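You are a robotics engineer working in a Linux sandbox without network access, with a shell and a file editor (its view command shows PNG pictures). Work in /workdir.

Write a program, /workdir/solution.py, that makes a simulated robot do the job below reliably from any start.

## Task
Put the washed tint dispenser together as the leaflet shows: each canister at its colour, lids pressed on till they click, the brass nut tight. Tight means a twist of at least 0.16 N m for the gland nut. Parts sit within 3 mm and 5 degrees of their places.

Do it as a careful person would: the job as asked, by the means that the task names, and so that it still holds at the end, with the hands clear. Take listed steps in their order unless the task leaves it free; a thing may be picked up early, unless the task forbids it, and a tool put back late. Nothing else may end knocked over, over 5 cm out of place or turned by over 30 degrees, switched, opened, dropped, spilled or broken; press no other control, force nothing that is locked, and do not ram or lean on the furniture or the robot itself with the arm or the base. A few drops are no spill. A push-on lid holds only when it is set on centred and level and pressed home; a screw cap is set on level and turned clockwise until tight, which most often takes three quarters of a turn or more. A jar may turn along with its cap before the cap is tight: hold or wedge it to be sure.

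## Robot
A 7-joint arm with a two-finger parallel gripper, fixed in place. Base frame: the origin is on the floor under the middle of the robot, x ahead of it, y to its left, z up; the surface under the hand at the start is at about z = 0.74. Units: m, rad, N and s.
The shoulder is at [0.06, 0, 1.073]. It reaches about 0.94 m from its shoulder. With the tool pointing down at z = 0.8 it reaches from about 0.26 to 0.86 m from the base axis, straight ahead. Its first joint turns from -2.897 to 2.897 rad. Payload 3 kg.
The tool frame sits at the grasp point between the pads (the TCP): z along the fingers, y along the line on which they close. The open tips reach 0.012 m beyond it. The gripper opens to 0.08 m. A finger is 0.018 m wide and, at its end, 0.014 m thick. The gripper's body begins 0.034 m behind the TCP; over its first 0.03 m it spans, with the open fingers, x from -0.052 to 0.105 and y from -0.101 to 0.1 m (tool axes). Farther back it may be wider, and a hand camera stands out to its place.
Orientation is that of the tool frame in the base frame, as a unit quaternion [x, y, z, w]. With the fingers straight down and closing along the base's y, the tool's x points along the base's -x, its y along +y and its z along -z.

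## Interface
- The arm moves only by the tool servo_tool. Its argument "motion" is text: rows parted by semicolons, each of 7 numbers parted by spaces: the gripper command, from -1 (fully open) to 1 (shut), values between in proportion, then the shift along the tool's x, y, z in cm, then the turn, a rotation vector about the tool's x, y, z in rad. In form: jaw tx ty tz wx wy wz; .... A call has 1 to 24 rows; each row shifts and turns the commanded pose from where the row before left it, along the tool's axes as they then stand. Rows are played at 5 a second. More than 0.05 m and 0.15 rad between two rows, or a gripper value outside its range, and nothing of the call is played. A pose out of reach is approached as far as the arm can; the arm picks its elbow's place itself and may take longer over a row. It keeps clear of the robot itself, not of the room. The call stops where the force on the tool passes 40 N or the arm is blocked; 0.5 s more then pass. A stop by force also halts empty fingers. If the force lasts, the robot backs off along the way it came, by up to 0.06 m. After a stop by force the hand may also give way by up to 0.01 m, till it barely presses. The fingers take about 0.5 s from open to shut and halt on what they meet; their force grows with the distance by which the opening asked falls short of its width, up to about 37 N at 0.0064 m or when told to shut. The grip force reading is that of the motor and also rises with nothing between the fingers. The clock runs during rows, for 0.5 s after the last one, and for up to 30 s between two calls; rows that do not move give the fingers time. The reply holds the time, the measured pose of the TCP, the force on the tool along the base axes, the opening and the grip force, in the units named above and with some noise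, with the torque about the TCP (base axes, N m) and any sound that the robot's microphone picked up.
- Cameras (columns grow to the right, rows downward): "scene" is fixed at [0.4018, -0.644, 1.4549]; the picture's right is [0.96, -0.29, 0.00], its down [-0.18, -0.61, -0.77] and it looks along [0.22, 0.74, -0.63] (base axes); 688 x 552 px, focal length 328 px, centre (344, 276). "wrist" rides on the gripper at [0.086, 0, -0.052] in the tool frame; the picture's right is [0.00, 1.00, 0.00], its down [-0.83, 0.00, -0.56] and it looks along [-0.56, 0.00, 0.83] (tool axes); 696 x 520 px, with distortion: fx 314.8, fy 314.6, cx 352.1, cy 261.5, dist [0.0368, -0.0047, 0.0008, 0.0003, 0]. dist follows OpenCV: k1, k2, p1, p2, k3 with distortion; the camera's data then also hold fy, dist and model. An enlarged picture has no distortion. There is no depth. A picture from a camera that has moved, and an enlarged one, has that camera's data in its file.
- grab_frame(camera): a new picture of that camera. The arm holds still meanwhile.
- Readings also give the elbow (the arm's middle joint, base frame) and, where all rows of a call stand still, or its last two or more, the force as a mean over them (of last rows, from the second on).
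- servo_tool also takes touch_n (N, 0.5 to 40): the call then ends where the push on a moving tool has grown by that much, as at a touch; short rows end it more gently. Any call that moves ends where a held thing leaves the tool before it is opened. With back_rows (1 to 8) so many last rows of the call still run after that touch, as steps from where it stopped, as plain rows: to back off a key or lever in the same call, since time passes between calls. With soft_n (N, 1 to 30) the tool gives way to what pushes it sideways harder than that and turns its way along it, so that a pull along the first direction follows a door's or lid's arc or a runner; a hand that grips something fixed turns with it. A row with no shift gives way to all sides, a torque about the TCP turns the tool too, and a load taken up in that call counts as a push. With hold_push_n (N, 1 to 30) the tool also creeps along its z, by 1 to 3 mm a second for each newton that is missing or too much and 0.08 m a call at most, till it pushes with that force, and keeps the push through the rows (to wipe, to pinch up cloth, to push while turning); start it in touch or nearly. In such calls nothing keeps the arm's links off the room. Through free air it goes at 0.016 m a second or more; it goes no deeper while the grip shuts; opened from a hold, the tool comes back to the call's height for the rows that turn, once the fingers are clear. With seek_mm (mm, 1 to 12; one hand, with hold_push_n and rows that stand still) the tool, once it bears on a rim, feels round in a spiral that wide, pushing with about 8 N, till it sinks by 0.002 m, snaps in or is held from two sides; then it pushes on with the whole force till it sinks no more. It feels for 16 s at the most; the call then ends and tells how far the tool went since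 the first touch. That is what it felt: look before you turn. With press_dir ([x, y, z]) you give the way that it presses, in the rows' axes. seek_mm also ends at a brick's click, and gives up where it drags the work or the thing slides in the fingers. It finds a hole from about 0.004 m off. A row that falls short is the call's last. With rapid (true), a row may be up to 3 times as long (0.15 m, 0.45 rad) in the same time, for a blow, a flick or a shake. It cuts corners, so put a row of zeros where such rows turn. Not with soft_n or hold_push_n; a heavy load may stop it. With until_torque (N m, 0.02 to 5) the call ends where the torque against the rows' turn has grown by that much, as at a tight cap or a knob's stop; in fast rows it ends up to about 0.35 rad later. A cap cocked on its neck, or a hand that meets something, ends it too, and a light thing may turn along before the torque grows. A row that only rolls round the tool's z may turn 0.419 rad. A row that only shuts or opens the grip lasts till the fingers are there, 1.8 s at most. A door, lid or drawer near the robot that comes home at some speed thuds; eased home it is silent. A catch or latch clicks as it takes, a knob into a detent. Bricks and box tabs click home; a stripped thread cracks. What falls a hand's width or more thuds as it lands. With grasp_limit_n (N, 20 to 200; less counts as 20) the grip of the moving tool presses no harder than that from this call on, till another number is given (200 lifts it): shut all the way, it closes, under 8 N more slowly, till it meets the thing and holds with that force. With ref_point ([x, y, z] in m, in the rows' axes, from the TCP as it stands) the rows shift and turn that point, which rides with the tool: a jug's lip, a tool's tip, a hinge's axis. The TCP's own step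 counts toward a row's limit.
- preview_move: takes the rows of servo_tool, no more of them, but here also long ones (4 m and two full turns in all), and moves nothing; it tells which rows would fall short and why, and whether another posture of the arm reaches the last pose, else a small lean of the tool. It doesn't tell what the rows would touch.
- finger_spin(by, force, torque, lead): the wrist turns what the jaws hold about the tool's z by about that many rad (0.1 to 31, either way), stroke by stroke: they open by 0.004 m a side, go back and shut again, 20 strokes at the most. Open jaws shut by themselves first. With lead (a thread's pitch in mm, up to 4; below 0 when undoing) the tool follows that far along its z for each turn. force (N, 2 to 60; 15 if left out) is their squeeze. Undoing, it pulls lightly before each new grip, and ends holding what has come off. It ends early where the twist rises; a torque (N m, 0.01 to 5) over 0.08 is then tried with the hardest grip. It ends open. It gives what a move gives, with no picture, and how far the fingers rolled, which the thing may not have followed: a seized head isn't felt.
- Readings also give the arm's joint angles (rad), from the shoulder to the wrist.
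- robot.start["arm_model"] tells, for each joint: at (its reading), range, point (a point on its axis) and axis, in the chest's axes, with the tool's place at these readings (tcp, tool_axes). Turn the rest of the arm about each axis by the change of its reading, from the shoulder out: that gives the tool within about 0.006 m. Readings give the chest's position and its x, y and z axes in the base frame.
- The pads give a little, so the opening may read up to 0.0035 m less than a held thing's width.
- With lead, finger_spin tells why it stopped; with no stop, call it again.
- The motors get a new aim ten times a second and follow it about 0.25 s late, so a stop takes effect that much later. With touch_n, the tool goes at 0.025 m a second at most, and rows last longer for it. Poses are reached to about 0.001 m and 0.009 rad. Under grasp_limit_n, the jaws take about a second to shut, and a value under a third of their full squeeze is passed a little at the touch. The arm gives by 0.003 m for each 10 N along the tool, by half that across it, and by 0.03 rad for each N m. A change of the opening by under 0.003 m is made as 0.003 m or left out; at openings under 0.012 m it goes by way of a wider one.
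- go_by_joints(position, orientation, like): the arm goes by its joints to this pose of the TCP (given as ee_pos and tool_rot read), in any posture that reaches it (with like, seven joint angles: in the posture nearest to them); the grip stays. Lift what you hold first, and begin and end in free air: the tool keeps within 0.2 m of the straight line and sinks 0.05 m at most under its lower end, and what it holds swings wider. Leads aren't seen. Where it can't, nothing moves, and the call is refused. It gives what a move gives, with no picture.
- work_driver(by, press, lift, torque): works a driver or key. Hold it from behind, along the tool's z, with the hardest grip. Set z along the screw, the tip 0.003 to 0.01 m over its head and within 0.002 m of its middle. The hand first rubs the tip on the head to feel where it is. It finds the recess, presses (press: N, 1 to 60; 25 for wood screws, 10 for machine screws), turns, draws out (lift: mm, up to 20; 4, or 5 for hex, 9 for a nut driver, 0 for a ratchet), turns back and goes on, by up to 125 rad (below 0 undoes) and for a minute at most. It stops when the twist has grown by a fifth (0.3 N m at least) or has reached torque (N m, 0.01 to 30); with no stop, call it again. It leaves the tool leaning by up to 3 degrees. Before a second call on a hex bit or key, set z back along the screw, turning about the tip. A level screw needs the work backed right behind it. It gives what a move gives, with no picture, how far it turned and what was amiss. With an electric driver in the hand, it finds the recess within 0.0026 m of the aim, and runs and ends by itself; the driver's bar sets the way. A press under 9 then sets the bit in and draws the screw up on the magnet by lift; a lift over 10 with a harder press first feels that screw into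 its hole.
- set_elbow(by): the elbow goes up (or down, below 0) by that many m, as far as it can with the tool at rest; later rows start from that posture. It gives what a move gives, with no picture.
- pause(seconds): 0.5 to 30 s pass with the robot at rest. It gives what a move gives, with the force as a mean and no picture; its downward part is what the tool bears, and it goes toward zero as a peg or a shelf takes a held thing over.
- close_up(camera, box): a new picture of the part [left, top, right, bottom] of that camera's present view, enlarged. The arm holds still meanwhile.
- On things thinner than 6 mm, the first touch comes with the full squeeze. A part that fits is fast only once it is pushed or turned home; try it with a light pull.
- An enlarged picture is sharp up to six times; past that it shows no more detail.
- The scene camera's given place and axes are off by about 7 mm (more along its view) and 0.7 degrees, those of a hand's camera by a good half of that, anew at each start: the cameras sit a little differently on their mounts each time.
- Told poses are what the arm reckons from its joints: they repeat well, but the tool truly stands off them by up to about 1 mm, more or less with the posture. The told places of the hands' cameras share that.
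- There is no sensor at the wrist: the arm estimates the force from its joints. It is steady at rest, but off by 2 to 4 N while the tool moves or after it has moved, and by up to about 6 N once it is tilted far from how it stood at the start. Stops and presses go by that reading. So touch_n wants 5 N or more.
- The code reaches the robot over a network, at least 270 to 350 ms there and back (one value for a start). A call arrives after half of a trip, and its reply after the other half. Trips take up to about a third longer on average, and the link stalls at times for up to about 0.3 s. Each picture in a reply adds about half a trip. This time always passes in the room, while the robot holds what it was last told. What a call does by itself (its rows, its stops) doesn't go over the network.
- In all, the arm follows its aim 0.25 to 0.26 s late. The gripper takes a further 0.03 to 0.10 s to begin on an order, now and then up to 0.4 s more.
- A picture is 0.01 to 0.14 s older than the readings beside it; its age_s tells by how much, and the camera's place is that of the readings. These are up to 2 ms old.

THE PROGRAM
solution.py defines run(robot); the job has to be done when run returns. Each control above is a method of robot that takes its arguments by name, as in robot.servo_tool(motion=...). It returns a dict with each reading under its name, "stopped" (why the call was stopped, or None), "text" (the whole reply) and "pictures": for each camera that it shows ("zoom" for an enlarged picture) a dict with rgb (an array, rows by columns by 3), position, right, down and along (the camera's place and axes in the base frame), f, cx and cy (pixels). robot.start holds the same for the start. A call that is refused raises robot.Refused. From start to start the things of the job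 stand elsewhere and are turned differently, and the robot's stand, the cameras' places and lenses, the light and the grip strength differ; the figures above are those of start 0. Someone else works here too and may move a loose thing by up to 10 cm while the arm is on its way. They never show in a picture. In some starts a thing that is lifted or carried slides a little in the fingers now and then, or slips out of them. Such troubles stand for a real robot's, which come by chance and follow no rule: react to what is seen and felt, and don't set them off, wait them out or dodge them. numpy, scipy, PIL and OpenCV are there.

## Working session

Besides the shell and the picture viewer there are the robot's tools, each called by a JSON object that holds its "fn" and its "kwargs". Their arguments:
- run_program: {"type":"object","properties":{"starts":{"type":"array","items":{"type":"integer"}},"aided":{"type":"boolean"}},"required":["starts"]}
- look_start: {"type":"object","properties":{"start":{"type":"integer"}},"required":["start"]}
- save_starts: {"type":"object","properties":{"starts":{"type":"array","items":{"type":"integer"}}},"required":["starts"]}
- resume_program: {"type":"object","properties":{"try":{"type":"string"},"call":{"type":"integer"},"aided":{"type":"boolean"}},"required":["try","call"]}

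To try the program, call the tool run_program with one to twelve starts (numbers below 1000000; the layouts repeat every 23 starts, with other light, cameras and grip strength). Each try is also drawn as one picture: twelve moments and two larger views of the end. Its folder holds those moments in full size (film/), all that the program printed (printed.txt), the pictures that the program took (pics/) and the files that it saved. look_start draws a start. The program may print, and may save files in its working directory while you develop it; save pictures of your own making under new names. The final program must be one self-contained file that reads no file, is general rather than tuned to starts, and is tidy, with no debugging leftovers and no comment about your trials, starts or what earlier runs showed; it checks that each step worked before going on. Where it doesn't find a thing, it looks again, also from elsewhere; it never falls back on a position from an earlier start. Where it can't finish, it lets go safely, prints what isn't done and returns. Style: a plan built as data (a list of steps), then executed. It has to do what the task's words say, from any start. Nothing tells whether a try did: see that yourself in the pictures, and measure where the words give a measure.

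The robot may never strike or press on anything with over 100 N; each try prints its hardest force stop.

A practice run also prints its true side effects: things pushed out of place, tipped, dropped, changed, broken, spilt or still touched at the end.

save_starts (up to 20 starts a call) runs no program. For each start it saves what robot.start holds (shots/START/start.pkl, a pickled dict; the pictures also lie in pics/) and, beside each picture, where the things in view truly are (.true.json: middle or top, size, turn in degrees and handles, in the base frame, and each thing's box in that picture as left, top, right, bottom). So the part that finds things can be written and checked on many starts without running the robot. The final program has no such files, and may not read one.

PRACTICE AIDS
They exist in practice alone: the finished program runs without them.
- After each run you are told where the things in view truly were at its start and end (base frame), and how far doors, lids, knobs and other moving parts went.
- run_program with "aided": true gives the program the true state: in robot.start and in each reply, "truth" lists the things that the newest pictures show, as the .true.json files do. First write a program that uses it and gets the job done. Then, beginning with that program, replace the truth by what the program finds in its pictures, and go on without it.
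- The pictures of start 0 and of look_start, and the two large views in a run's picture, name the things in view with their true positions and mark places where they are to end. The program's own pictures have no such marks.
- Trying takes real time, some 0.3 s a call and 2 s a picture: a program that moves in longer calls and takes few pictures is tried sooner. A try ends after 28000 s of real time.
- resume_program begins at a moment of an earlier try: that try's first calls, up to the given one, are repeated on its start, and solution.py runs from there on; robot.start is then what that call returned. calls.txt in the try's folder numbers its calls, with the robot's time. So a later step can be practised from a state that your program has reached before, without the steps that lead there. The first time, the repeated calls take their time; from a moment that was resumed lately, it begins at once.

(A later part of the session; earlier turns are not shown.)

{"fn": "run_program", "kwargs": {"starts": [101,102,103,104,105,106,107,108,109,110,111,112]}}

```text
start 101: the program ran to its end; ended at 1220 s after 704 calls; force stops 0; side effects: none; picture: runs/071_start101/film.png
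truly, at the start (base frame, m): red tint canister middle [0.554, 0.708, 0.777], turned -116.0 degrees; stirring paddle middle [0.825, 0.222, 0.794], turned -78.0 degrees; yellow tint canister middle [0.475, 0.655, 0.777], turned 141.0 degrees; stirring paddle middle [0.601, 0.245, 0.794], turned 147.0 degrees; blue tint canister middle [0.493, 0.552, 0.777], turned -50.0 degrees; stirring paddle middle [0.604, 0.433, 0.794], turned -133.0 degrees; pump plunger middle [0.777, 0.321, 0.801], turned -67.0 degrees; canister lid middle [0.337, 0.437, 0.746], turned -21.0 degrees; canister lid middle [0.443, 0.413, 0.746], turned 108.0 degrees; canister lid middle [0.556, 0.351, 0.746], turned 8.0 degrees; gland nut middle [0.663, 0.298, 0.747], turned -178.0 degrees
truly, at the end (base frame, m): red tint canister middle [0.604, 0.55, 0.822], turned 129.0 degrees; stirring paddle middle [0.71, 0.443, 0.844], turned -61.0 degrees; yellow tint canister middle [0.656, 0.496, 0.822], turned 147.0 degrees; stirring paddle middle [0.656, 0.495, 0.844], turned 163.0 degrees; blue tint canister middle [0.71, 0.444, 0.822], turned -15.0 degrees; stirring paddle middle [0.604, 0.55, 0.844], turned -116.0 degrees; pump plunger middle [0.761, 0.391, 0.841], turned -51.0 degrees; canister lid middle [0.71, 0.444, 0.858], turned -15.0 degrees; canister lid middle [0.656, 0.496, 0.858], turned 123.0 degrees; canister lid middle [0.604, 0.55, 0.858], turned 94.0 degrees; gland nut middle [0.762, 0.391, 0.852], turned -144.0 degrees; leaflet middle [0.863, 0.512, 0.873], turned -49.0 degrees; plunger holder middle [0.778, 0.321, 0.755], turned -67.0 degrees
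truly, parts that move: light switch rocker turns from -7 (shut) to 7 (open) degrees: 7 at the start, 7 to 7 on the way, 7 at the end
lid (red seat): it is no longer where it was

start 102: the program ran to its end; ended at 1141 s after 656 calls; force stops 0; side effects: none; picture: runs/071_start102/film.png
truly, at the start (base frame, m): red tint canister middle [0.305, 0.527, 0.777], turned -48.0 degrees; stirring paddle middle [0.434, 0.246, 0.794], turned 22.0 degrees; yellow tint canister middle [0.442, 0.657, 0.777], turned -134.0 degrees; stirring paddle middle [0.698, 0.273, 0.794], turned 145.0 degrees; blue tint canister middle [0.384, 0.591, 0.777], turned -124.0 degrees; stirring paddle middle [0.583, 0.261, 0.794], turned 154.0 degrees; pump plunger middle [0.753, 0.397, 0.801], turned -39.0 degrees; canister lid middle [0.316, 0.661, 0.746], turned -45.0 degrees; canister lid middle [0.253, 0.458, 0.746], turned -162.0 degrees; canister lid middle [0.424, 0.496, 0.746], turned -135.0 degrees; gland nut middle [0.501, 0.332, 0.747], turned 76.0 degrees
truly, at the end (base frame, m): red tint canister middle [0.498, 0.585, 0.822], turned -60.0 degrees; stirring paddle middle [0.55, 0.532, 0.844], turned 39.0 degrees; yellow tint canister middle [0.55, 0.532, 0.822], turned 132.0 degrees; stirring paddle middle [0.604, 0.479, 0.844], turned 164.0 degrees; blue tint canister middle [0.604, 0.479, 0.822], turned -151.0 degrees; stirring paddle middle [0.498, 0.584, 0.844], turned -176.0 degrees; pump plunger middle [0.656, 0.426, 0.841], turned -36.0 degrees; canister lid middle [0.55, 0.532, 0.858], turned -52.0 degrees; canister lid middle [0.604, 0.479, 0.859], turned -166.0 degrees; canister lid middle [0.498, 0.585, 0.858], turned -114.0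 degrees; gland nut middle [0.655, 0.426, 0.852], turned 100.0 degrees; plunger holder middle [0.753, 0.397, 0.755], turned -39.0 degrees; leaflet middle [0.651, 0.694, 0.873], turned -39.0 degrees
truly, parts that move: light switch rocker turns from -7 (shut) to 7 (open) degrees: 7 at the start, 7 to 7 on the way, 7 at the end
yellow canister (yellow seat): it is no longer where it was

start 103: the program ran to its end; ended at 1160 s after 652 calls; force stops 0; side effects: none; picture: runs/071_start103/film.png
truly, at the start (base frame, m): red tint canister middle [0.382, 0.614, 0.777], turned -125.0 degrees; stirring paddle middle [0.609, 0.161, 0.794], turned -92.0 degrees; yellow tint canister middle [0.51, 0.723, 0.777], turned 105.0 degrees; stirring paddle middle [0.595, 0.308, 0.794], turned 59.0 degrees; blue tint canister middle [0.445, 0.454, 0.777], turned -137.0 degrees; stirring paddle middle [0.664, 0.053, 0.794], turned 91.0 degrees; pump plunger middle [0.823, 0.251, 0.801], turned -74.0 degrees; canister lid middle [0.408, 0.523, 0.746], turned 145.0 degrees; canister lid middle [0.313, 0.564, 0.746], turned -132.0 degrees; canister lid middle [0.419, 0.347, 0.746], turned 179.0 degrees; gland nut middle [0.475, 0.233, 0.747], turned 108.0 degrees; short post middle [0.237, 0.598, 0.783], turned -45.0 degrees; short post middle [0.279, 0.64, 0.783], turned -45.0 degrees; short shelf middle [0.221, 0.706, 0.745], turned 45.0 degrees; long post middle [0.322, 0.682, 0.811], turned -45.0 degrees; post holder middle [0.301, 0.661, 0.75], turned -45.0 degrees
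truly, at the end (base frame, m): red tint canister middle [0.568, 0.514, 0.822], turned -142.0 degrees; stirring paddle middle [0.621, 0.46, 0.844], turned -69.0 degrees; yellow tint canister middle [0.621, 0.461, 0.822], turned -109.0 degrees; stirring paddle middle [0.568, 0.514, 0.844], turned 74.0 degrees; blue tint canister middle [0.674, 0.407, 0.822], turned -122.0 degrees; stirring paddle middle [0.673, 0.406, 0.844], turned 120.0 degrees; pump plunger middle [0.726, 0.356, 0.841], turned -51.0 degrees; canister lid middle [0.621, 0.461, 0.858], turned 151.0 degrees; canister lid middle [0.674, 0.407, 0.858], turned -165.0 degrees; canister lid middle [0.568, 0.514, 0.858], turned -164.0 degrees; gland nut middle [0.726, 0.356, 0.852], turned 136.0 degrees; leaflet middle [0.838, 0.556, 0.873], turned -44.0 degrees; plunger holder middle [0.823, 0.251, 0.755], turned -74.0 degrees
truly, parts that move: light switch rocker turns from -7 (shut) to 7 (open) degrees: 7 at the start, 7 to 7 on the way, 7 at the end

start 104: the program ran to its end; ended at 1204 s after 673 calls; force stops 0; side effects: none; picture: runs/071_start104/film.png
truly, at the start (base frame, m): red tint canister middle [0.411, 0.564, 0.777], turned -121.0 degrees; stirring paddle middle [0.698, 0.113, 0.794], turned -150.0 degrees; yellow tint canister middle [0.5, 0.673, 0.777], turned -137.0 degrees; stirring paddle middle [0.463, 0.212, 0.794], turned 112.0 degrees; blue tint canister middle [0.476, 0.417, 0.777], turned -150.0 degrees; stirring paddle middle [0.599, 0.174, 0.794], turned 21.0 degrees; pump plunger middle [0.741, 0.192, 0.801], turned -13.0 degrees; canister lid middle [0.3, 0.381, 0.746], turned 172.0 degrees; canister lid middle [0.424, 0.314,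 0.746], turned -175.0 degrees; canister lid middle [0.566, 0.362, 0.746], turned -139.0 degrees; gland nut middle [0.587, 0.262, 0.747], turned -175.0 degrees
truly, at the end (base frame, m): red tint canister middle [0.604, 0.479, 0.822], turned -138.0 degrees; stirring paddle middle [0.71, 0.372, 0.844], turned -131.0 degrees; yellow tint canister middle [0.657, 0.425, 0.822], turned -91.0 degrees; stirring paddle middle [0.657, 0.425, 0.844], turned 122.0 degrees; blue tint canister middle [0.71, 0.373, 0.822], turned -135.0 degrees; stirring paddle middle [0.605, 0.479, 0.844], turned 43.0 degrees; pump plunger middle [0.762, 0.321, 0.841], turned -16.0 degrees; canister lid middle [0.71, 0.373, 0.858], turned -178.0 degrees; canister lid middle [0.657, 0.425, 0.858], turned -150.0 degrees; canister lid middle [0.604, 0.479, 0.858], turned -118.0 degrees; gland nut middle [0.762, 0.32, 0.852], turned -136.0 degrees; plunger holder middle [0.741, 0.192, 0.755], turned -13.0 degrees; leaflet middle [0.787, 0.547, 0.873], turned -41.0 degrees

start 105: the program ran to its end; ended at 1165 s after 646 calls; force stops 0; side effects: none; picture: runs/071_start105/film.png
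truly, at the start (base frame, m): red tint canister middle [0.823, -0.027, 0.777], turned -109.0 degrees; stirring paddle middle [0.323, 0.006, 0.794], turned 31.0 degrees; yellow tint canister middle [0.806, -0.188, 0.777], turned -71.0 degrees; stirring paddle middle [0.429, 0.305, 0.794], turned -60.0 degrees; blue tint canister middle [0.762, 0.075, 0.777], turned -161.0 degrees; stirring paddle middle [0.415, 0.047, 0.794], turned 120.0 degrees; pump plunger middle [0.438, 0.16, 0.801], turned -159.0 degrees; canister lid middle [0.72, 0.251, 0.746], turned -14.0 degrees; canister lid middle [0.74, 0.162, 0.746], turned -4.0 degrees; canister lid middle [0.643, 0.13, 0.746], turned 101.0 degrees; gland nut middle [0.476, 0.086, 0.747], turned -180.0 degrees; plunger holder middle [0.438, 0.16, 0.755], turned -159.0 degrees
truly, at the end (base frame, m): red tint canister middle [0.663, -0.016, 0.822], turned -110.0 degrees; stirring paddle middle [0.586, -0.016, 0.844], turned 36.0 degrees; yellow tint canister middle [0.587, -0.015, 0.822], turned -29.0 degrees; stirring paddle middle [0.511, -0.016, 0.844], turned -99.0 degrees; blue tint canister middle [0.512, -0.015, 0.822], turned -146.0 degrees; stirring paddle middle [0.662, -0.016, 0.844], turned 173.0 degrees; pump plunger middle [0.438, -0.016, 0.841], turned 174.0 degrees; canister lid middle [0.512, -0.015, 0.858], turned -37.0 degrees; canister lid middle [0.587, -0.015, 0.858], turned -20.0 degrees; canister lid middle [0.663, -0.016, 0.858], turned 87.0 degrees; gland nut middle [0.438, -0.015, 0.852], turned -60.0 degrees; leaflet middle [0.513, -0.217, 0.873], turned 172.0 degrees; plunger holder middle [0.438, 0.16, 0.755], turned -159.0 degrees
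truly, parts that move: light switch rocker turns from -7 (shut) to 7 (open) degrees: 7 at the start, 7 to 7 on the way, 7 at the end

start 106: the program ran to its end; ended at 1171 s after 643 calls; force stops 0; side effects: none; picture: runs/071_start106/film.png
truly, at the start (base frame, m): red tint canister middle [0.734, 0.099, 0.777], turned -81.0 degrees; stirring paddle middle [0.502, 0.006, 0.794], turned 27.0 degrees; yellow tint canister middle [0.721, 0.013, 0.777], turned 17.0 degrees; stirring paddle middle [0.459, -0.419, 0.794], turned -9.0 degrees; blue tint canister middle [0.581, -0.013, 0.777], turned -69.0 degrees; stirring paddle middle [0.62, -0.441, 0.794], turned 176.0 degrees; pump plunger middle [0.615, -0.312, 0.801], turned -66.0 degrees; canister lid middle [0.616, 0.092, 0.746], turned 17.0 degrees; canister lid middle [0.469, -0.168, 0.746], turned -97.0 degrees; canister lid middle [0.551, -0.229, 0.746], turned 3.0 degrees; gland nut middle [0.438, -0.263, 0.747], turned -75.0 degrees; plunger holder middle [0.615, -0.312, 0.755], turned -66.0 degrees
truly, at the end (base frame, m): red tint canister middle [0.715, -0.088, 0.822], turned -89.0 degrees; stirring paddle middle [0.715, -0.163, 0.844], turned 10.0 degrees; yellow tint canister middle [0.716, -0.162, 0.822], turned 24.0 degrees; stirring paddle middle [0.716, -0.238, 0.844], turned 20.0 degrees; blue tint canister middle [0.716, -0.238, 0.822], turned -51.0 degrees; stirring paddle middle [0.715, -0.088, 0.844], turned -153.0 degrees; pump plunger middle [0.715, -0.312, 0.841], turned -62.0 degrees; canister lid middle [0.716, -0.162, 0.858], turned 24.0 degrees; canister lid middle [0.716, -0.238, 0.858], turned -56.0 degrees; canister lid middle [0.715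, -0.088, 0.858], turned 43.0 degrees; gland nut middle [0.715, -0.312, 0.852], turned -28.0 degrees; plunger holder middle [0.615, -0.312, 0.755], turned -66.0 degrees; leaflet middle [0.885, -0.107, 0.873], turned -90.0 degrees
truly, parts that move: light switch rocker turns from -7 (shut) to 7 (open) degrees: 7 at the start, 7 to 7 on the way, 7 at the end

start 107: the program ran to its end; ended at 1167 s after 660 calls; force stops 0; side effects: none; picture: runs/071_start107/film.png
truly, at the start (base frame, m): red tint canister middle [0.704, 0.113, 0.777], turned 28.0 degrees; stirring paddle middle [0.622, -0.178, 0.794], turned -68.0 degrees; yellow tint canister middle [0.706, 0.033, 0.777], turned 8.0 degrees; stirring paddle middle [0.654, -0.321, 0.794], turned -90.0 degrees; blue tint canister middle [0.602, 0.014, 0.777], turned -81.0 degrees; stirring paddle middle [0.4, -0.232, 0.794], turned 16.0 degrees; pump plunger middle [0.696, -0.43, 0.801], turned -66.0 degrees; canister lid middle [0.543, 0.099, 0.746], turned -129.0 degrees; canister lid middle [0.559, -0.068, 0.746], turned 12.0 degrees; canister lid middle [0.508, -0.157, 0.746], turned 49.0 degrees; gland nut middle [0.538, -0.298, 0.747], turned 34.0 degrees; plunger holder middle [0.696, -0.43, 0.755], turned -66.0 degrees
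truly, at the end (base frame, m): red tint canister middle [0.716, -0.088, 0.822], turned -5.0 degrees; stirring paddle middle [0.715, -0.163, 0.844], turned -62.0 degrees; yellow tint canister middle [0.716, -0.163, 0.822], turned 14.0 degrees; stirring paddle middle [0.716, -0.088, 0.844], turned -127.0 degrees; blue tint canister middle [0.716, -0.238, 0.822], turned -64.0 degrees; stirring paddle middle [0.714, -0.238, 0.844], turned 29.0 degrees; pump plunger middle [0.715, -0.312, 0.841], turned -55.0 degrees; canister lid middle [0.716, -0.238, 0.858], turned -123.0 degrees; canister lid middle [0.716, -0.163, 0.858], turned 35.0 degrees; canister lid middle [0.716, -0.088, 0.858], turned 83.0 degrees; gland nut middle [0.715, -0.312, 0.852], turned 83.0 degrees; leaflet middle [0.894, -0.187, 0.873], turned -87.0 degrees; plunger holder middle [0.696, -0.43, 0.755], turned -66.0 degrees
truly, parts that move: light switch rocker turns from -7 (shut) to 7 (open) degrees: 7 at the start, 7 to 7 on the way, 7 at the end

start 108: the program ran to its end; ended at 1164 s after 670 calls; force stops 0; side effects: none; picture: runs/071_start108/film.png
truly, at the start (base frame, m): red tint canister middle [0.739, 0.432, 0.777], turned -91.0 degrees; stirring paddle middle [0.881, 0.159, 0.794], turned -124.0 degrees; yellow tint canister middle [0.822, 0.43, 0.777], turned 125.0 degrees; stirring paddle middle [0.771, -0.116, 0.794], turned -55.0 degrees; blue tint canister middle [0.787, 0.336, 0.777], turned 148.0 degrees; stirring paddle middle [0.58, -0.084, 0.794], turned -21.0 degrees; pump plunger middle [0.853, -0.086, 0.801], turned -117.0 degrees; canister lid middle [0.671, 0.314, 0.746], turned 29.0 degrees; canister lid middle [0.514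, 0.165, 0.746], turned -101.0 degrees; canister lid middle [0.678, 0.179, 0.746], turned 63.0 degrees; gland nut middle [0.745, 0.036, 0.747], turned 43.0 degrees
truly, at the end (base frame, m): red tint canister middle [0.815, 0.262, 0.822], turned -90.0 degrees; stirring paddle middle [0.814, 0.261, 0.844], turned -74.0 degrees; yellow tint canister middle [0.816, 0.187, 0.822], turned -161.0 degrees; stirring paddle middle [0.815, 0.187, 0.844], turned -35.0 degrees; blue tint canister middle [0.815, 0.112, 0.822], turned 125.0 degrees; stirring paddle middle [0.815, 0.111, 0.844], turned -2.0 degrees; pump plunger middle [0.815, 0.038, 0.841], turned -97.0 degrees; canister lid middle [0.816, 0.187, 0.858], turned 31.0 degrees; canister lid middle [0.815, 0.112, 0.858], turned -106.0 degrees; canister lid middle [0.815, 0.262, 0.858], turned 66.0 degrees; gland nut middle [0.815, 0.038, 0.852], turned 149.0 degrees; plunger holder middle [0.853, -0.086, 0.755], turned -117.0 degrees; leaflet middle [1.033, 0.152, 0.873], turned -89.0 degrees
truly, parts that move: light switch rocker turns from -7 (shut) to 7 (open) degrees: 7 at the start, 7 to 7 on the way, 7 at the end

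start 109: the program ran to its end; ended at 1153 s after 658 calls; force stops 0; side effects: none; picture: runs/071_start109/film.png
truly, at the start (base frame, m): red tint canister middle [0.766, -0.05, 0.777], turned -171.0 degrees; stirring paddle middle [0.498, 0.229, 0.794], turned -145.0 degrees; yellow tint canister middle [0.828, -0.154, 0.777], turned 166.0 degrees; stirring paddle middle [0.428, 0.082, 0.794], turned 42.0 degrees; blue tint canister middle [0.629, 0.089, 0.777], turned -163.0 degrees; stirring paddle middle [0.529, 0.069, 0.794], turned -116.0 degrees; pump plunger middle [0.326, 0.042, 0.801], turned 173.0 degrees; canister lid middle [0.837, 0.061, 0.746], turned -50.0 degrees; canister lid middle [0.783, 0.286, 0.746], turned -60.0 degrees; canister lid middle [0.699, 0.171, 0.746], turned -99.0 degrees; gland nut middle [0.495, 0.14, 0.747], turned 168.0 degrees; plunger holder middle [0.326, 0.042, 0.755], turned 173.0 degrees
truly, at the end (base frame, m): red tint canister middle [0.662, -0.016, 0.822], turned -168.0 degrees; stirring paddle middle [0.511, -0.016, 0.844], turned -174.0 degrees; yellow tint canister middle [0.588, -0.015, 0.822], turned 152.0 degrees; stirring paddle middle [0.587, -0.015, 0.844], turned -4.0 degrees; blue tint canister middle [0.513, -0.016, 0.822], turned -84.0 degrees; stirring paddle middle [0.661, -0.016, 0.844], turned -163.0 degrees; pump plunger middle [0.438, -0.015, 0.841], turned -167.0 degrees; canister lid middle [0.588, -0.015, 0.858], turned -41.0 degrees; canister lid middle [0.513, -0.016, 0.858], turned -83.0 degrees; canister lid middle [0.662, -0.016, 0.858], turned -116.0 degrees; gland nut middle [0.438, -0.015, 0.852], turned 163.0 degrees; leaflet middle [0.453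, -0.19, 0.873], turned -179.0 degrees; plunger holder middle [0.326, 0.042, 0.755], turned 173.0 degrees

start 110: the program ran to its end; ended at 1200 s after 668 calls; force stops 0; side effects: none; picture: runs/071_start110/film.png
truly, at the start (base frame, m): red tint canister middle [0.629, 0.145, 0.777], turned 62.0 degrees; stirring paddle middle [0.479, -0.089, 0.794], turned -5.0 degrees; yellow tint canister middle [0.728, 0.122, 0.777], turned -1.0 degrees; stirring paddle middle [0.432, -0.194, 0.794], turned 151.0 degrees; blue tint canister middle [0.692, 0.048, 0.777], turned -100.0 degrees; stirring paddle middle [0.49, -0.446, 0.794], turned -15.0 degrees; pump plunger middle [0.716, -0.401, 0.801], turned -71.0 degrees; canister lid middle [0.521, 0.158, 0.746], turned 166.0 degrees; canister lid middle [0.542, 0.039, 0.746], turned 133.0 degrees; canister lid middle [0.606, -0.073, 0.746], turned 95.0 degrees; gland nut middle [0.624, -0.337, 0.747], turned 142.0 degrees; short post middle [0.54, 0.255, 0.783], turned -90.0 degrees
truly, at the end (base frame, m): red tint canister middle [0.716, -0.038, 0.822], turned 45.0 degrees; stirring paddle middle [0.715, -0.038, 0.844], turned 3.0 degrees; yellow tint canister middle [0.715, -0.113, 0.822], turned 2.0 degrees; stirring paddle middle [0.714, -0.114, 0.844], turned 166.0 degrees; blue tint canister middle [0.715, -0.188, 0.822], turned -120.0 degrees; stirring paddle middle [0.715, -0.188, 0.844], turned 16.0 degrees; pump plunger middle [0.715, -0.261, 0.841], turned -61.0 degrees; canister lid middle [0.715, -0.188, 0.858], turned 168.0 degrees; canister lid middle [0.715, -0.113, 0.858], turned 149.0 degrees; canister lid middle [0.716, -0.038, 0.858], turned 121.0 degrees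; gland nut middle [0.715, -0.262, 0.852], turned 166.0 degrees; leaflet middle [0.892, -0.157, 0.873], turned -96.0 degrees; plunger holder middle [0.716, -0.401, 0.755], turned -71.0 degrees
truly, parts that move: light switch rocker turns from -7 (shut) to 7 (open) degrees: 7 at the start, 7 to 7 on the way, 7 at the end

start 111: the program ran to its end; ended at 1197 s after 692 calls; force stops 0; side effects: none; picture: runs/071_start111/film.png
truly, at the start (base frame, m): red tint canister middle [0.658, 0.113, 0.777], turned -169.0 degrees; stirring paddle middle [0.523, -0.182, 0.794], turned 57.0 degrees; yellow tint canister middle [0.891, 0.138, 0.777], turned -146.0 degrees; stirring paddle middle [0.454, -0.32, 0.794], turned -107.0 degrees; blue tint canister middle [0.764, 0.062, 0.777], turned 179.0 degrees; stirring paddle middle [0.595, -0.175, 0.794], turned 66.0 degrees; pump plunger middle [0.729, -0.386, 0.801], turned -65.0 degrees; canister lid middle [0.455, 0.149, 0.746], turned 169.0 degrees; canister lid middle [0.563, 0.028, 0.746], turned 49.0 degrees; canister lid middle [0.402, -0.034, 0.746], turned 92.0 degrees; gland nut middle [0.561, -0.083, 0.747], turned -19.0 degrees; short post middle [0.54, 0.255, 0.783], turned -90.0 degrees; short post middle [0.6, 0.255, 0.783], turned -90.0 degrees; long post middle [0.66, 0.255, 0.811], turned -90.0 degrees; short shelf middle [0.605, 0.343, 0.745], turned 0.0 degrees; post holder middle [0.63, 0.255, 0.75], turned -90.0 degrees
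truly, at the end (base frame, m): red tint canister middle [0.714, -0.038, 0.822], turned 177.0 degrees; stirring paddle middle [0.715, -0.114, 0.844], turned 70.0 degrees; yellow tint canister middle [0.715, -0.114, 0.822], turned 106.0 degrees; stirring paddle middle [0.714, -0.187, 0.844], turned -86.0 degrees; blue tint canister middle [0.715, -0.187, 0.822], turned -165.0 degrees; stirring paddle middle [0.713, -0.038, 0.844], turned 83.0 degrees; pump plunger middle [0.715, -0.262, 0.841], turned -60.0 degrees; canister lid middle [0.715, -0.187, 0.858], turned 170.0 degrees; canister lid middle [0.715, -0.114, 0.858], turned 27.0 degrees; canister lid middle [0.714, -0.038, 0.858], turned 170.0 degrees; gland nut middle [0.715, -0.262, 0.852], turned -1.0 degrees; leaflet middle [0.909, -0.246, 0.873], turned -92.0 degrees; plunger holder middle [0.729, -0.386, 0.755], turned -65.0 degrees
lid (red seat): it is no longer where it was

start 112: the program ran to its end; ended at 1174 s after 661 calls; force stops 0; side effects: none; picture: runs/071_start112/film.png
truly, at the start (base frame, m): red tint canister middle [0.626, 0.076, 0.777], turned -146.0 degrees; stirring paddle middle [0.39, -0.334, 0.794], turned -68.0 degrees; yellow tint canister middle [0.812, 0.015, 0.777], turned -128.0 degrees; stirring paddle middle [0.597, -0.195, 0.794], turned -16.0 degrees; blue tint canister middle [0.67, -0.006, 0.777], turned 85.0 degrees; stirring paddle middle [0.584, -0.434, 0.794], turned 143.0 degrees; pump plunger middle [0.576, -0.34, 0.801], turned -114.0 degrees; canister lid middle [0.489, 0.045, 0.746], turned 140.0 degrees; canister lid middle [0.583, -0.022, 0.746], turned 106.0 degrees; canister lid middle [0.544, -0.12, 0.746], turned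 175.0 degrees; gland nut middle [0.505, -0.382, 0.747], turned -92.0 degrees; short post middle [0.54, 0.205, 0.783], turned -90.0 degrees; short post middle [0.6, 0.205, 0.783], turned -90.0 degrees; long post middle [0.66, 0.205, 0.811], turned -90.0 degrees; short shelf middle [0.605, 0.293, 0.745], turned 0.0 degrees; post holder middle [0.63, 0.205, 0.75], turned -90.0 degrees
truly, at the end (base frame, m): red tint canister middle [0.714, -0.088, 0.822], turned 174.0 degrees; stirring paddle middle [0.715, -0.238, 0.844], turned -44.0 degrees; yellow tint canister middle [0.716, -0.163, 0.822], turned -106.0 degrees; stirring paddle middle [0.714, -0.088, 0.844], turned -5.0 degrees; blue tint canister middle [0.716, -0.238, 0.822], turned 59.0 degrees; stirring paddle middle [0.715, -0.163, 0.844], turned 177.0 degrees; pump plunger middle [0.715, -0.312, 0.841], turned -92.0 degrees; canister lid middle [0.716, -0.238, 0.858], turned 151.0 degrees; canister lid middle [0.716, -0.163, 0.858], turned 125.0 degrees; canister lid middle [0.714, -0.088, 0.858], turned -156.0 degrees; gland nut middle [0.715, -0.312, 0.852], turned -33.0 degrees; leaflet middle [0.945, -0.255, 0.873], turned -90.0 degrees; plunger holder middle [0.576, -0.34, 0.755], turned -114.0 degrees
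truly, parts that move: light switch rocker turns from -7 (shut) to 7 (open) degrees: 7 at the start, 7 to 7 on the way, 7 at the end
red canister (red seat): it slipped out of the fingers
```

View /workdir/runs/071_start112/film.png

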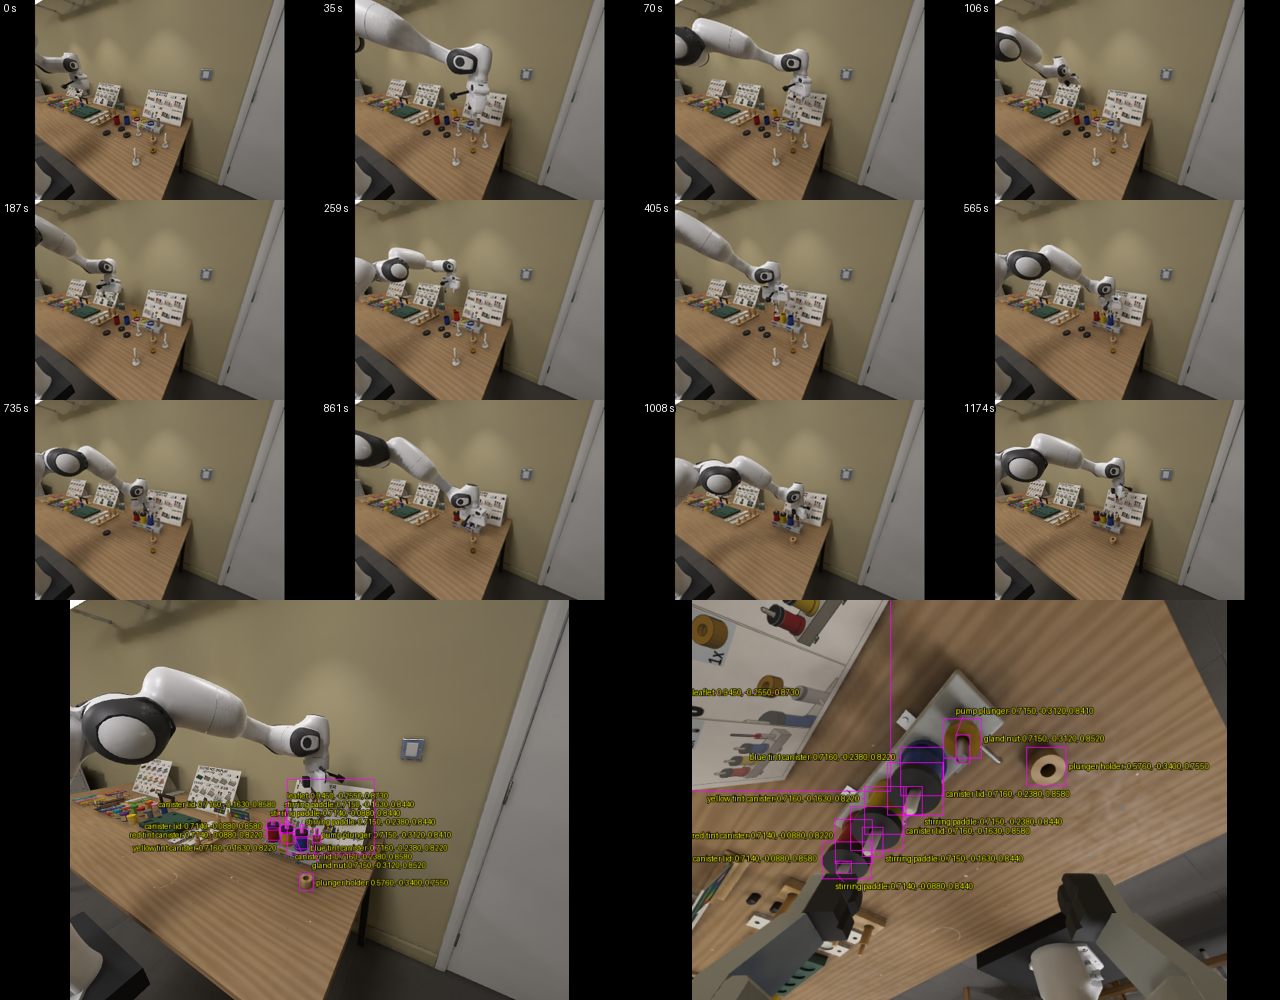

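```bash
cd /workdir; for d in runs/071_*; do echo "== $d: $(cat $d/printed.txt | tr '\n' ';')"; done; ls runs/071_start112 runs/071_start112/film; head -c 1500 runs/071_start112/calls.txt; echo; tail -25 runs/071_start112/calls.txt | cut -c1-260; cmp solution.py dev/final_071.py && echo same
```

```text
== runs/071_start101: lid (red seat): it is no longer where it was;
== runs/071_start102: yellow canister (yellow seat): it is no longer where it was;
== runs/071_start103: 
== runs/071_start104: 
== runs/071_start105: 
== runs/071_start106: 
== runs/071_start107: 
== runs/071_start108: 
== runs/071_start109: 
== runs/071_start110: 
== runs/071_start111: lid (red seat): it is no longer where it was;
== runs/071_start112: red canister (red seat): it slipped out of the fingers;
runs/071_start112:
calls.txt
film
film.png
pics
printed.txt
solution.py

runs/071_start112/film:
00_0s.png
01_35s.png
02_70s.png
03_106s.png
04_187s.png
05_259s.png
06_405s.png
07_565s.png
08_735s.png
09_861s.png
10_1008s.png
11_1174s.png
1 4.4 s servo_tool
2 6.2 s go_by_joints
3 7.5 s pause
4 7.9 s grab_frame
5 12.3 s servo_tool
6 13.7 s pause
7 14.1 s grab_frame
8 17.7 s servo_tool
9 19.0 s pause
10 19.4 s grab_frame
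11 21.7 s servo_tool
12 23.1 s pause
13 23.4 s grab_frame
14 27.1 s servo_tool
15 28.4 s pause
16 28.8 s grab_frame
17 30.2 s servo_tool
18 33.0 s servo_tool
19 35.4 s servo_tool
20 36.8 s pause
21 37.1 s grab_frame
22 39.3 s servo_tool
23 40.7 s pause
24 41.0 s grab_frame
25 43.2 s servo_tool
26 44.5 s pause
27 44.9 s grab_frame
28 47.8 s servo_tool
29 49.1 s pause
30 49.5 s grab_frame
31 52.3 s servo_tool
32 53.6 s pause
33 54.0 s grab_frame
34 56.4 s servo_tool
35 57.8 s pause
36 58.1 s grab_frame
37 59.8 s servo_tool
38 61.1 s pause
39 61.5 s grab_frame
40 63.1 s servo_tool
41 64.4 s pause
42 64.8 s grab_frame
43 66.4 s servo_tool
44 67.8 s pause
45 68.1 s grab_frame
46 69.9 s servo_tool
47 71.3 s pause
48 71.7 s grab_frame
49 73.5 s servo_tool
50 74.8 s pause
51 75.2 s grab_frame
52 79.2 s servo_tool
53 82.0 s servo_tool
54 84.9 s servo_tool
55 86.3 s pause
56 86.7 s grab_frame
57 89.2 s servo_tool
58 91.7 s go_by_joints
59 93.1 s pause
60 93.4 s grab_frame
61 95.2 s servo_tool
62 96.6 s pause
63 97.0 s grab_frame
64 99.0 s servo_tool
65 100.3 s pause
66 100.7 s grab_frame
67 102.5 s servo_tool
68 103.8 s pause
69 104.2 s grab_frame
70 106.1 s servo_tool
71 107.6 s go_by_joints
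72 108.9 s pause
73 109.3 s grab_frame
74 142.3 s servo_tool
75 145.2 s servo_tool
76 148.0 s servo_tool
77 149.8 
637 1141.0 s servo_tool
638 1142.4 s servo_tool
639 1144.3 s servo_tool
640 1145.7 s servo_tool
641 1147.0 s servo_tool
642 1148.5 s servo_tool
643 1149.9 s servo_tool
644 1151.1 s servo_tool
645 1152.4 s servo_tool
646 1153.5 s servo_tool
647 1154.9 s servo_tool
648 1156.4 s servo_tool
649 1157.6 s servo_tool
650 1159.2 s servo_tool
651 1160.3 s servo_tool
652 1161.8 s servo_tool
653 1163.3 s servo_tool
654 1164.9 s servo_tool
655 1166.3 s servo_tool
656 1167.8 s servo_tool
657 1169.3 s servo_tool
658 1170.7 s pause
659 1171.1 s grab_frame
660 1172.4 s servo_tool
661 1173.6 s servo_tool
same
```

```bash
cd /workdir; python - <<'E'
import glob,os,cv2,numpy as np
ims=[]
for d in sorted(glob.glob('runs/071_*')):
    fs=sorted(glob.glob(d+'/pics/*_wrist.png'),key=lambda f:int(os.path.basename(f).split('_')[0]))
    im=cv2.imread(fs[-1]); im=cv2.resize(im,(464,347),interpolation=cv2.INTER_AREA)
    im=np.uint8(255*(im/255.)**0.75); cv2.putText(im,d[-3:],(6,22),0,0.7,(255,255,255),2); ims.append(im)
cv2.imwrite('/tmp/ends.png',np.vstack([np.hstack(ims[i:i+4]) for i in (0,4,8)]))
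E
```

```text
(no output)
```

View /tmp/ends.png

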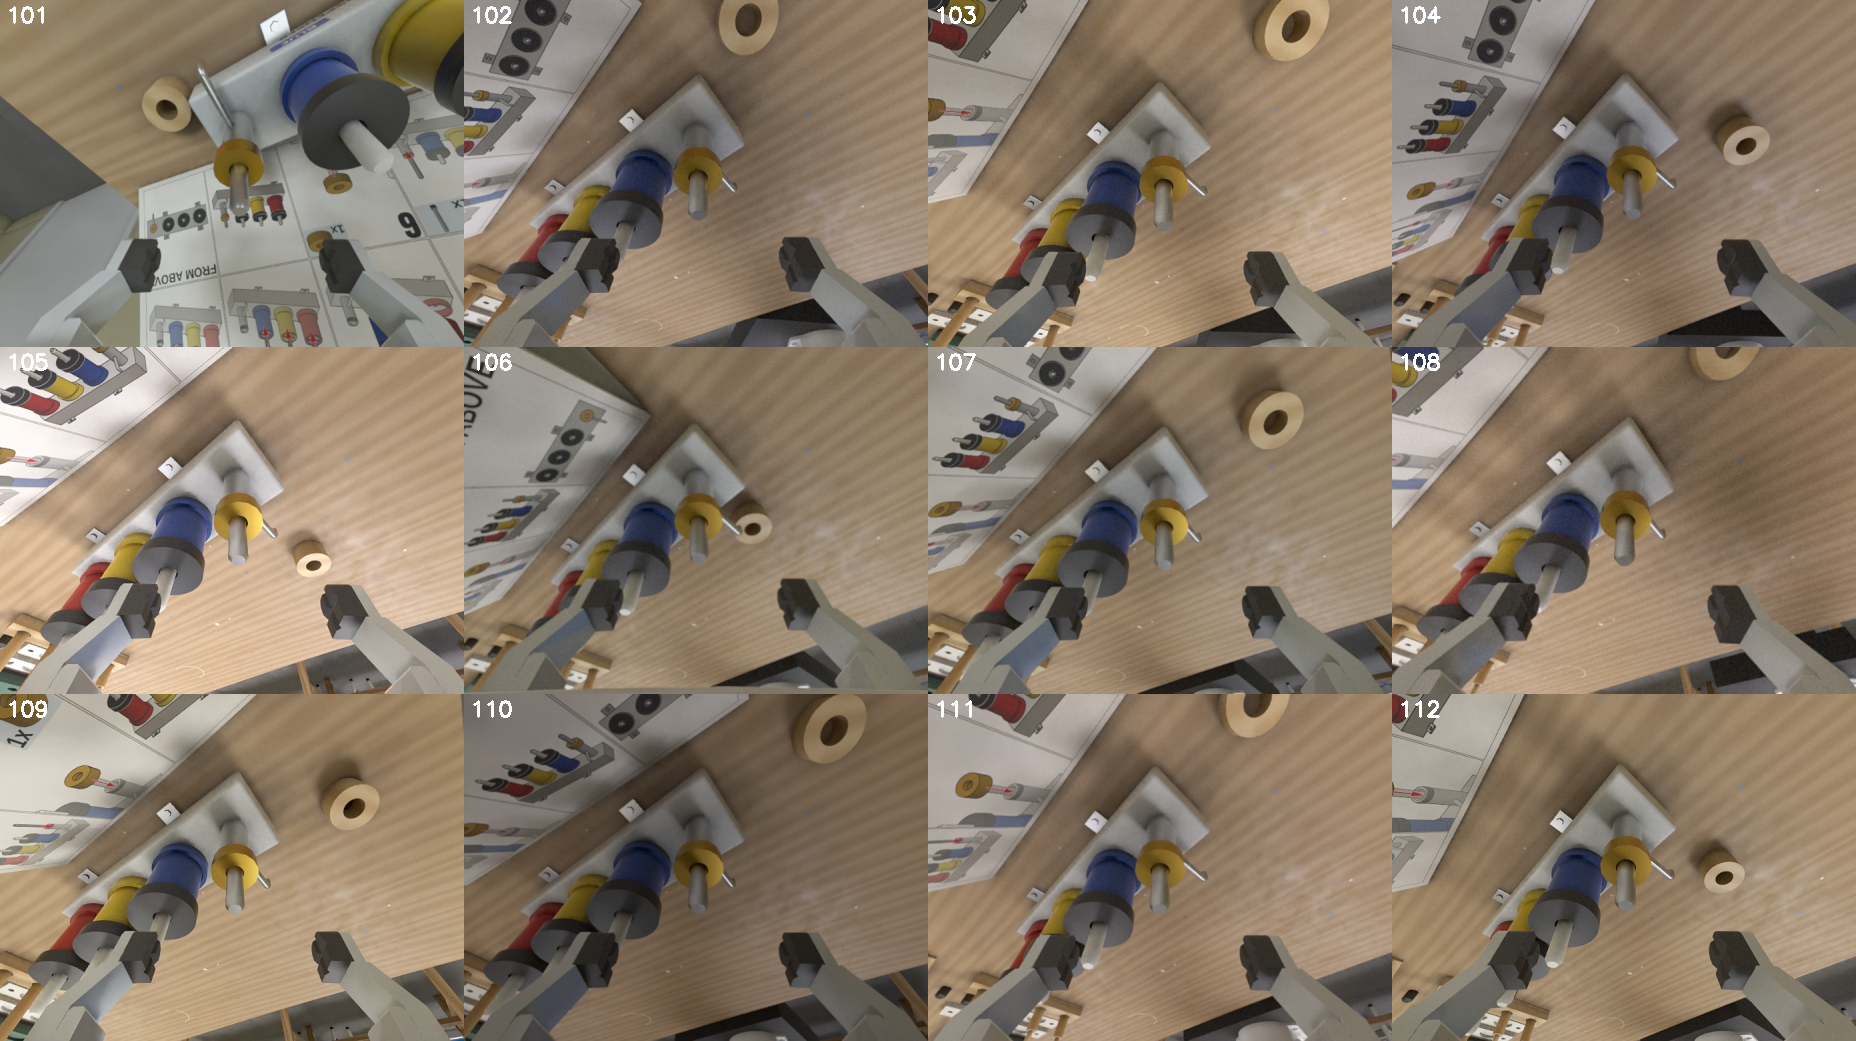

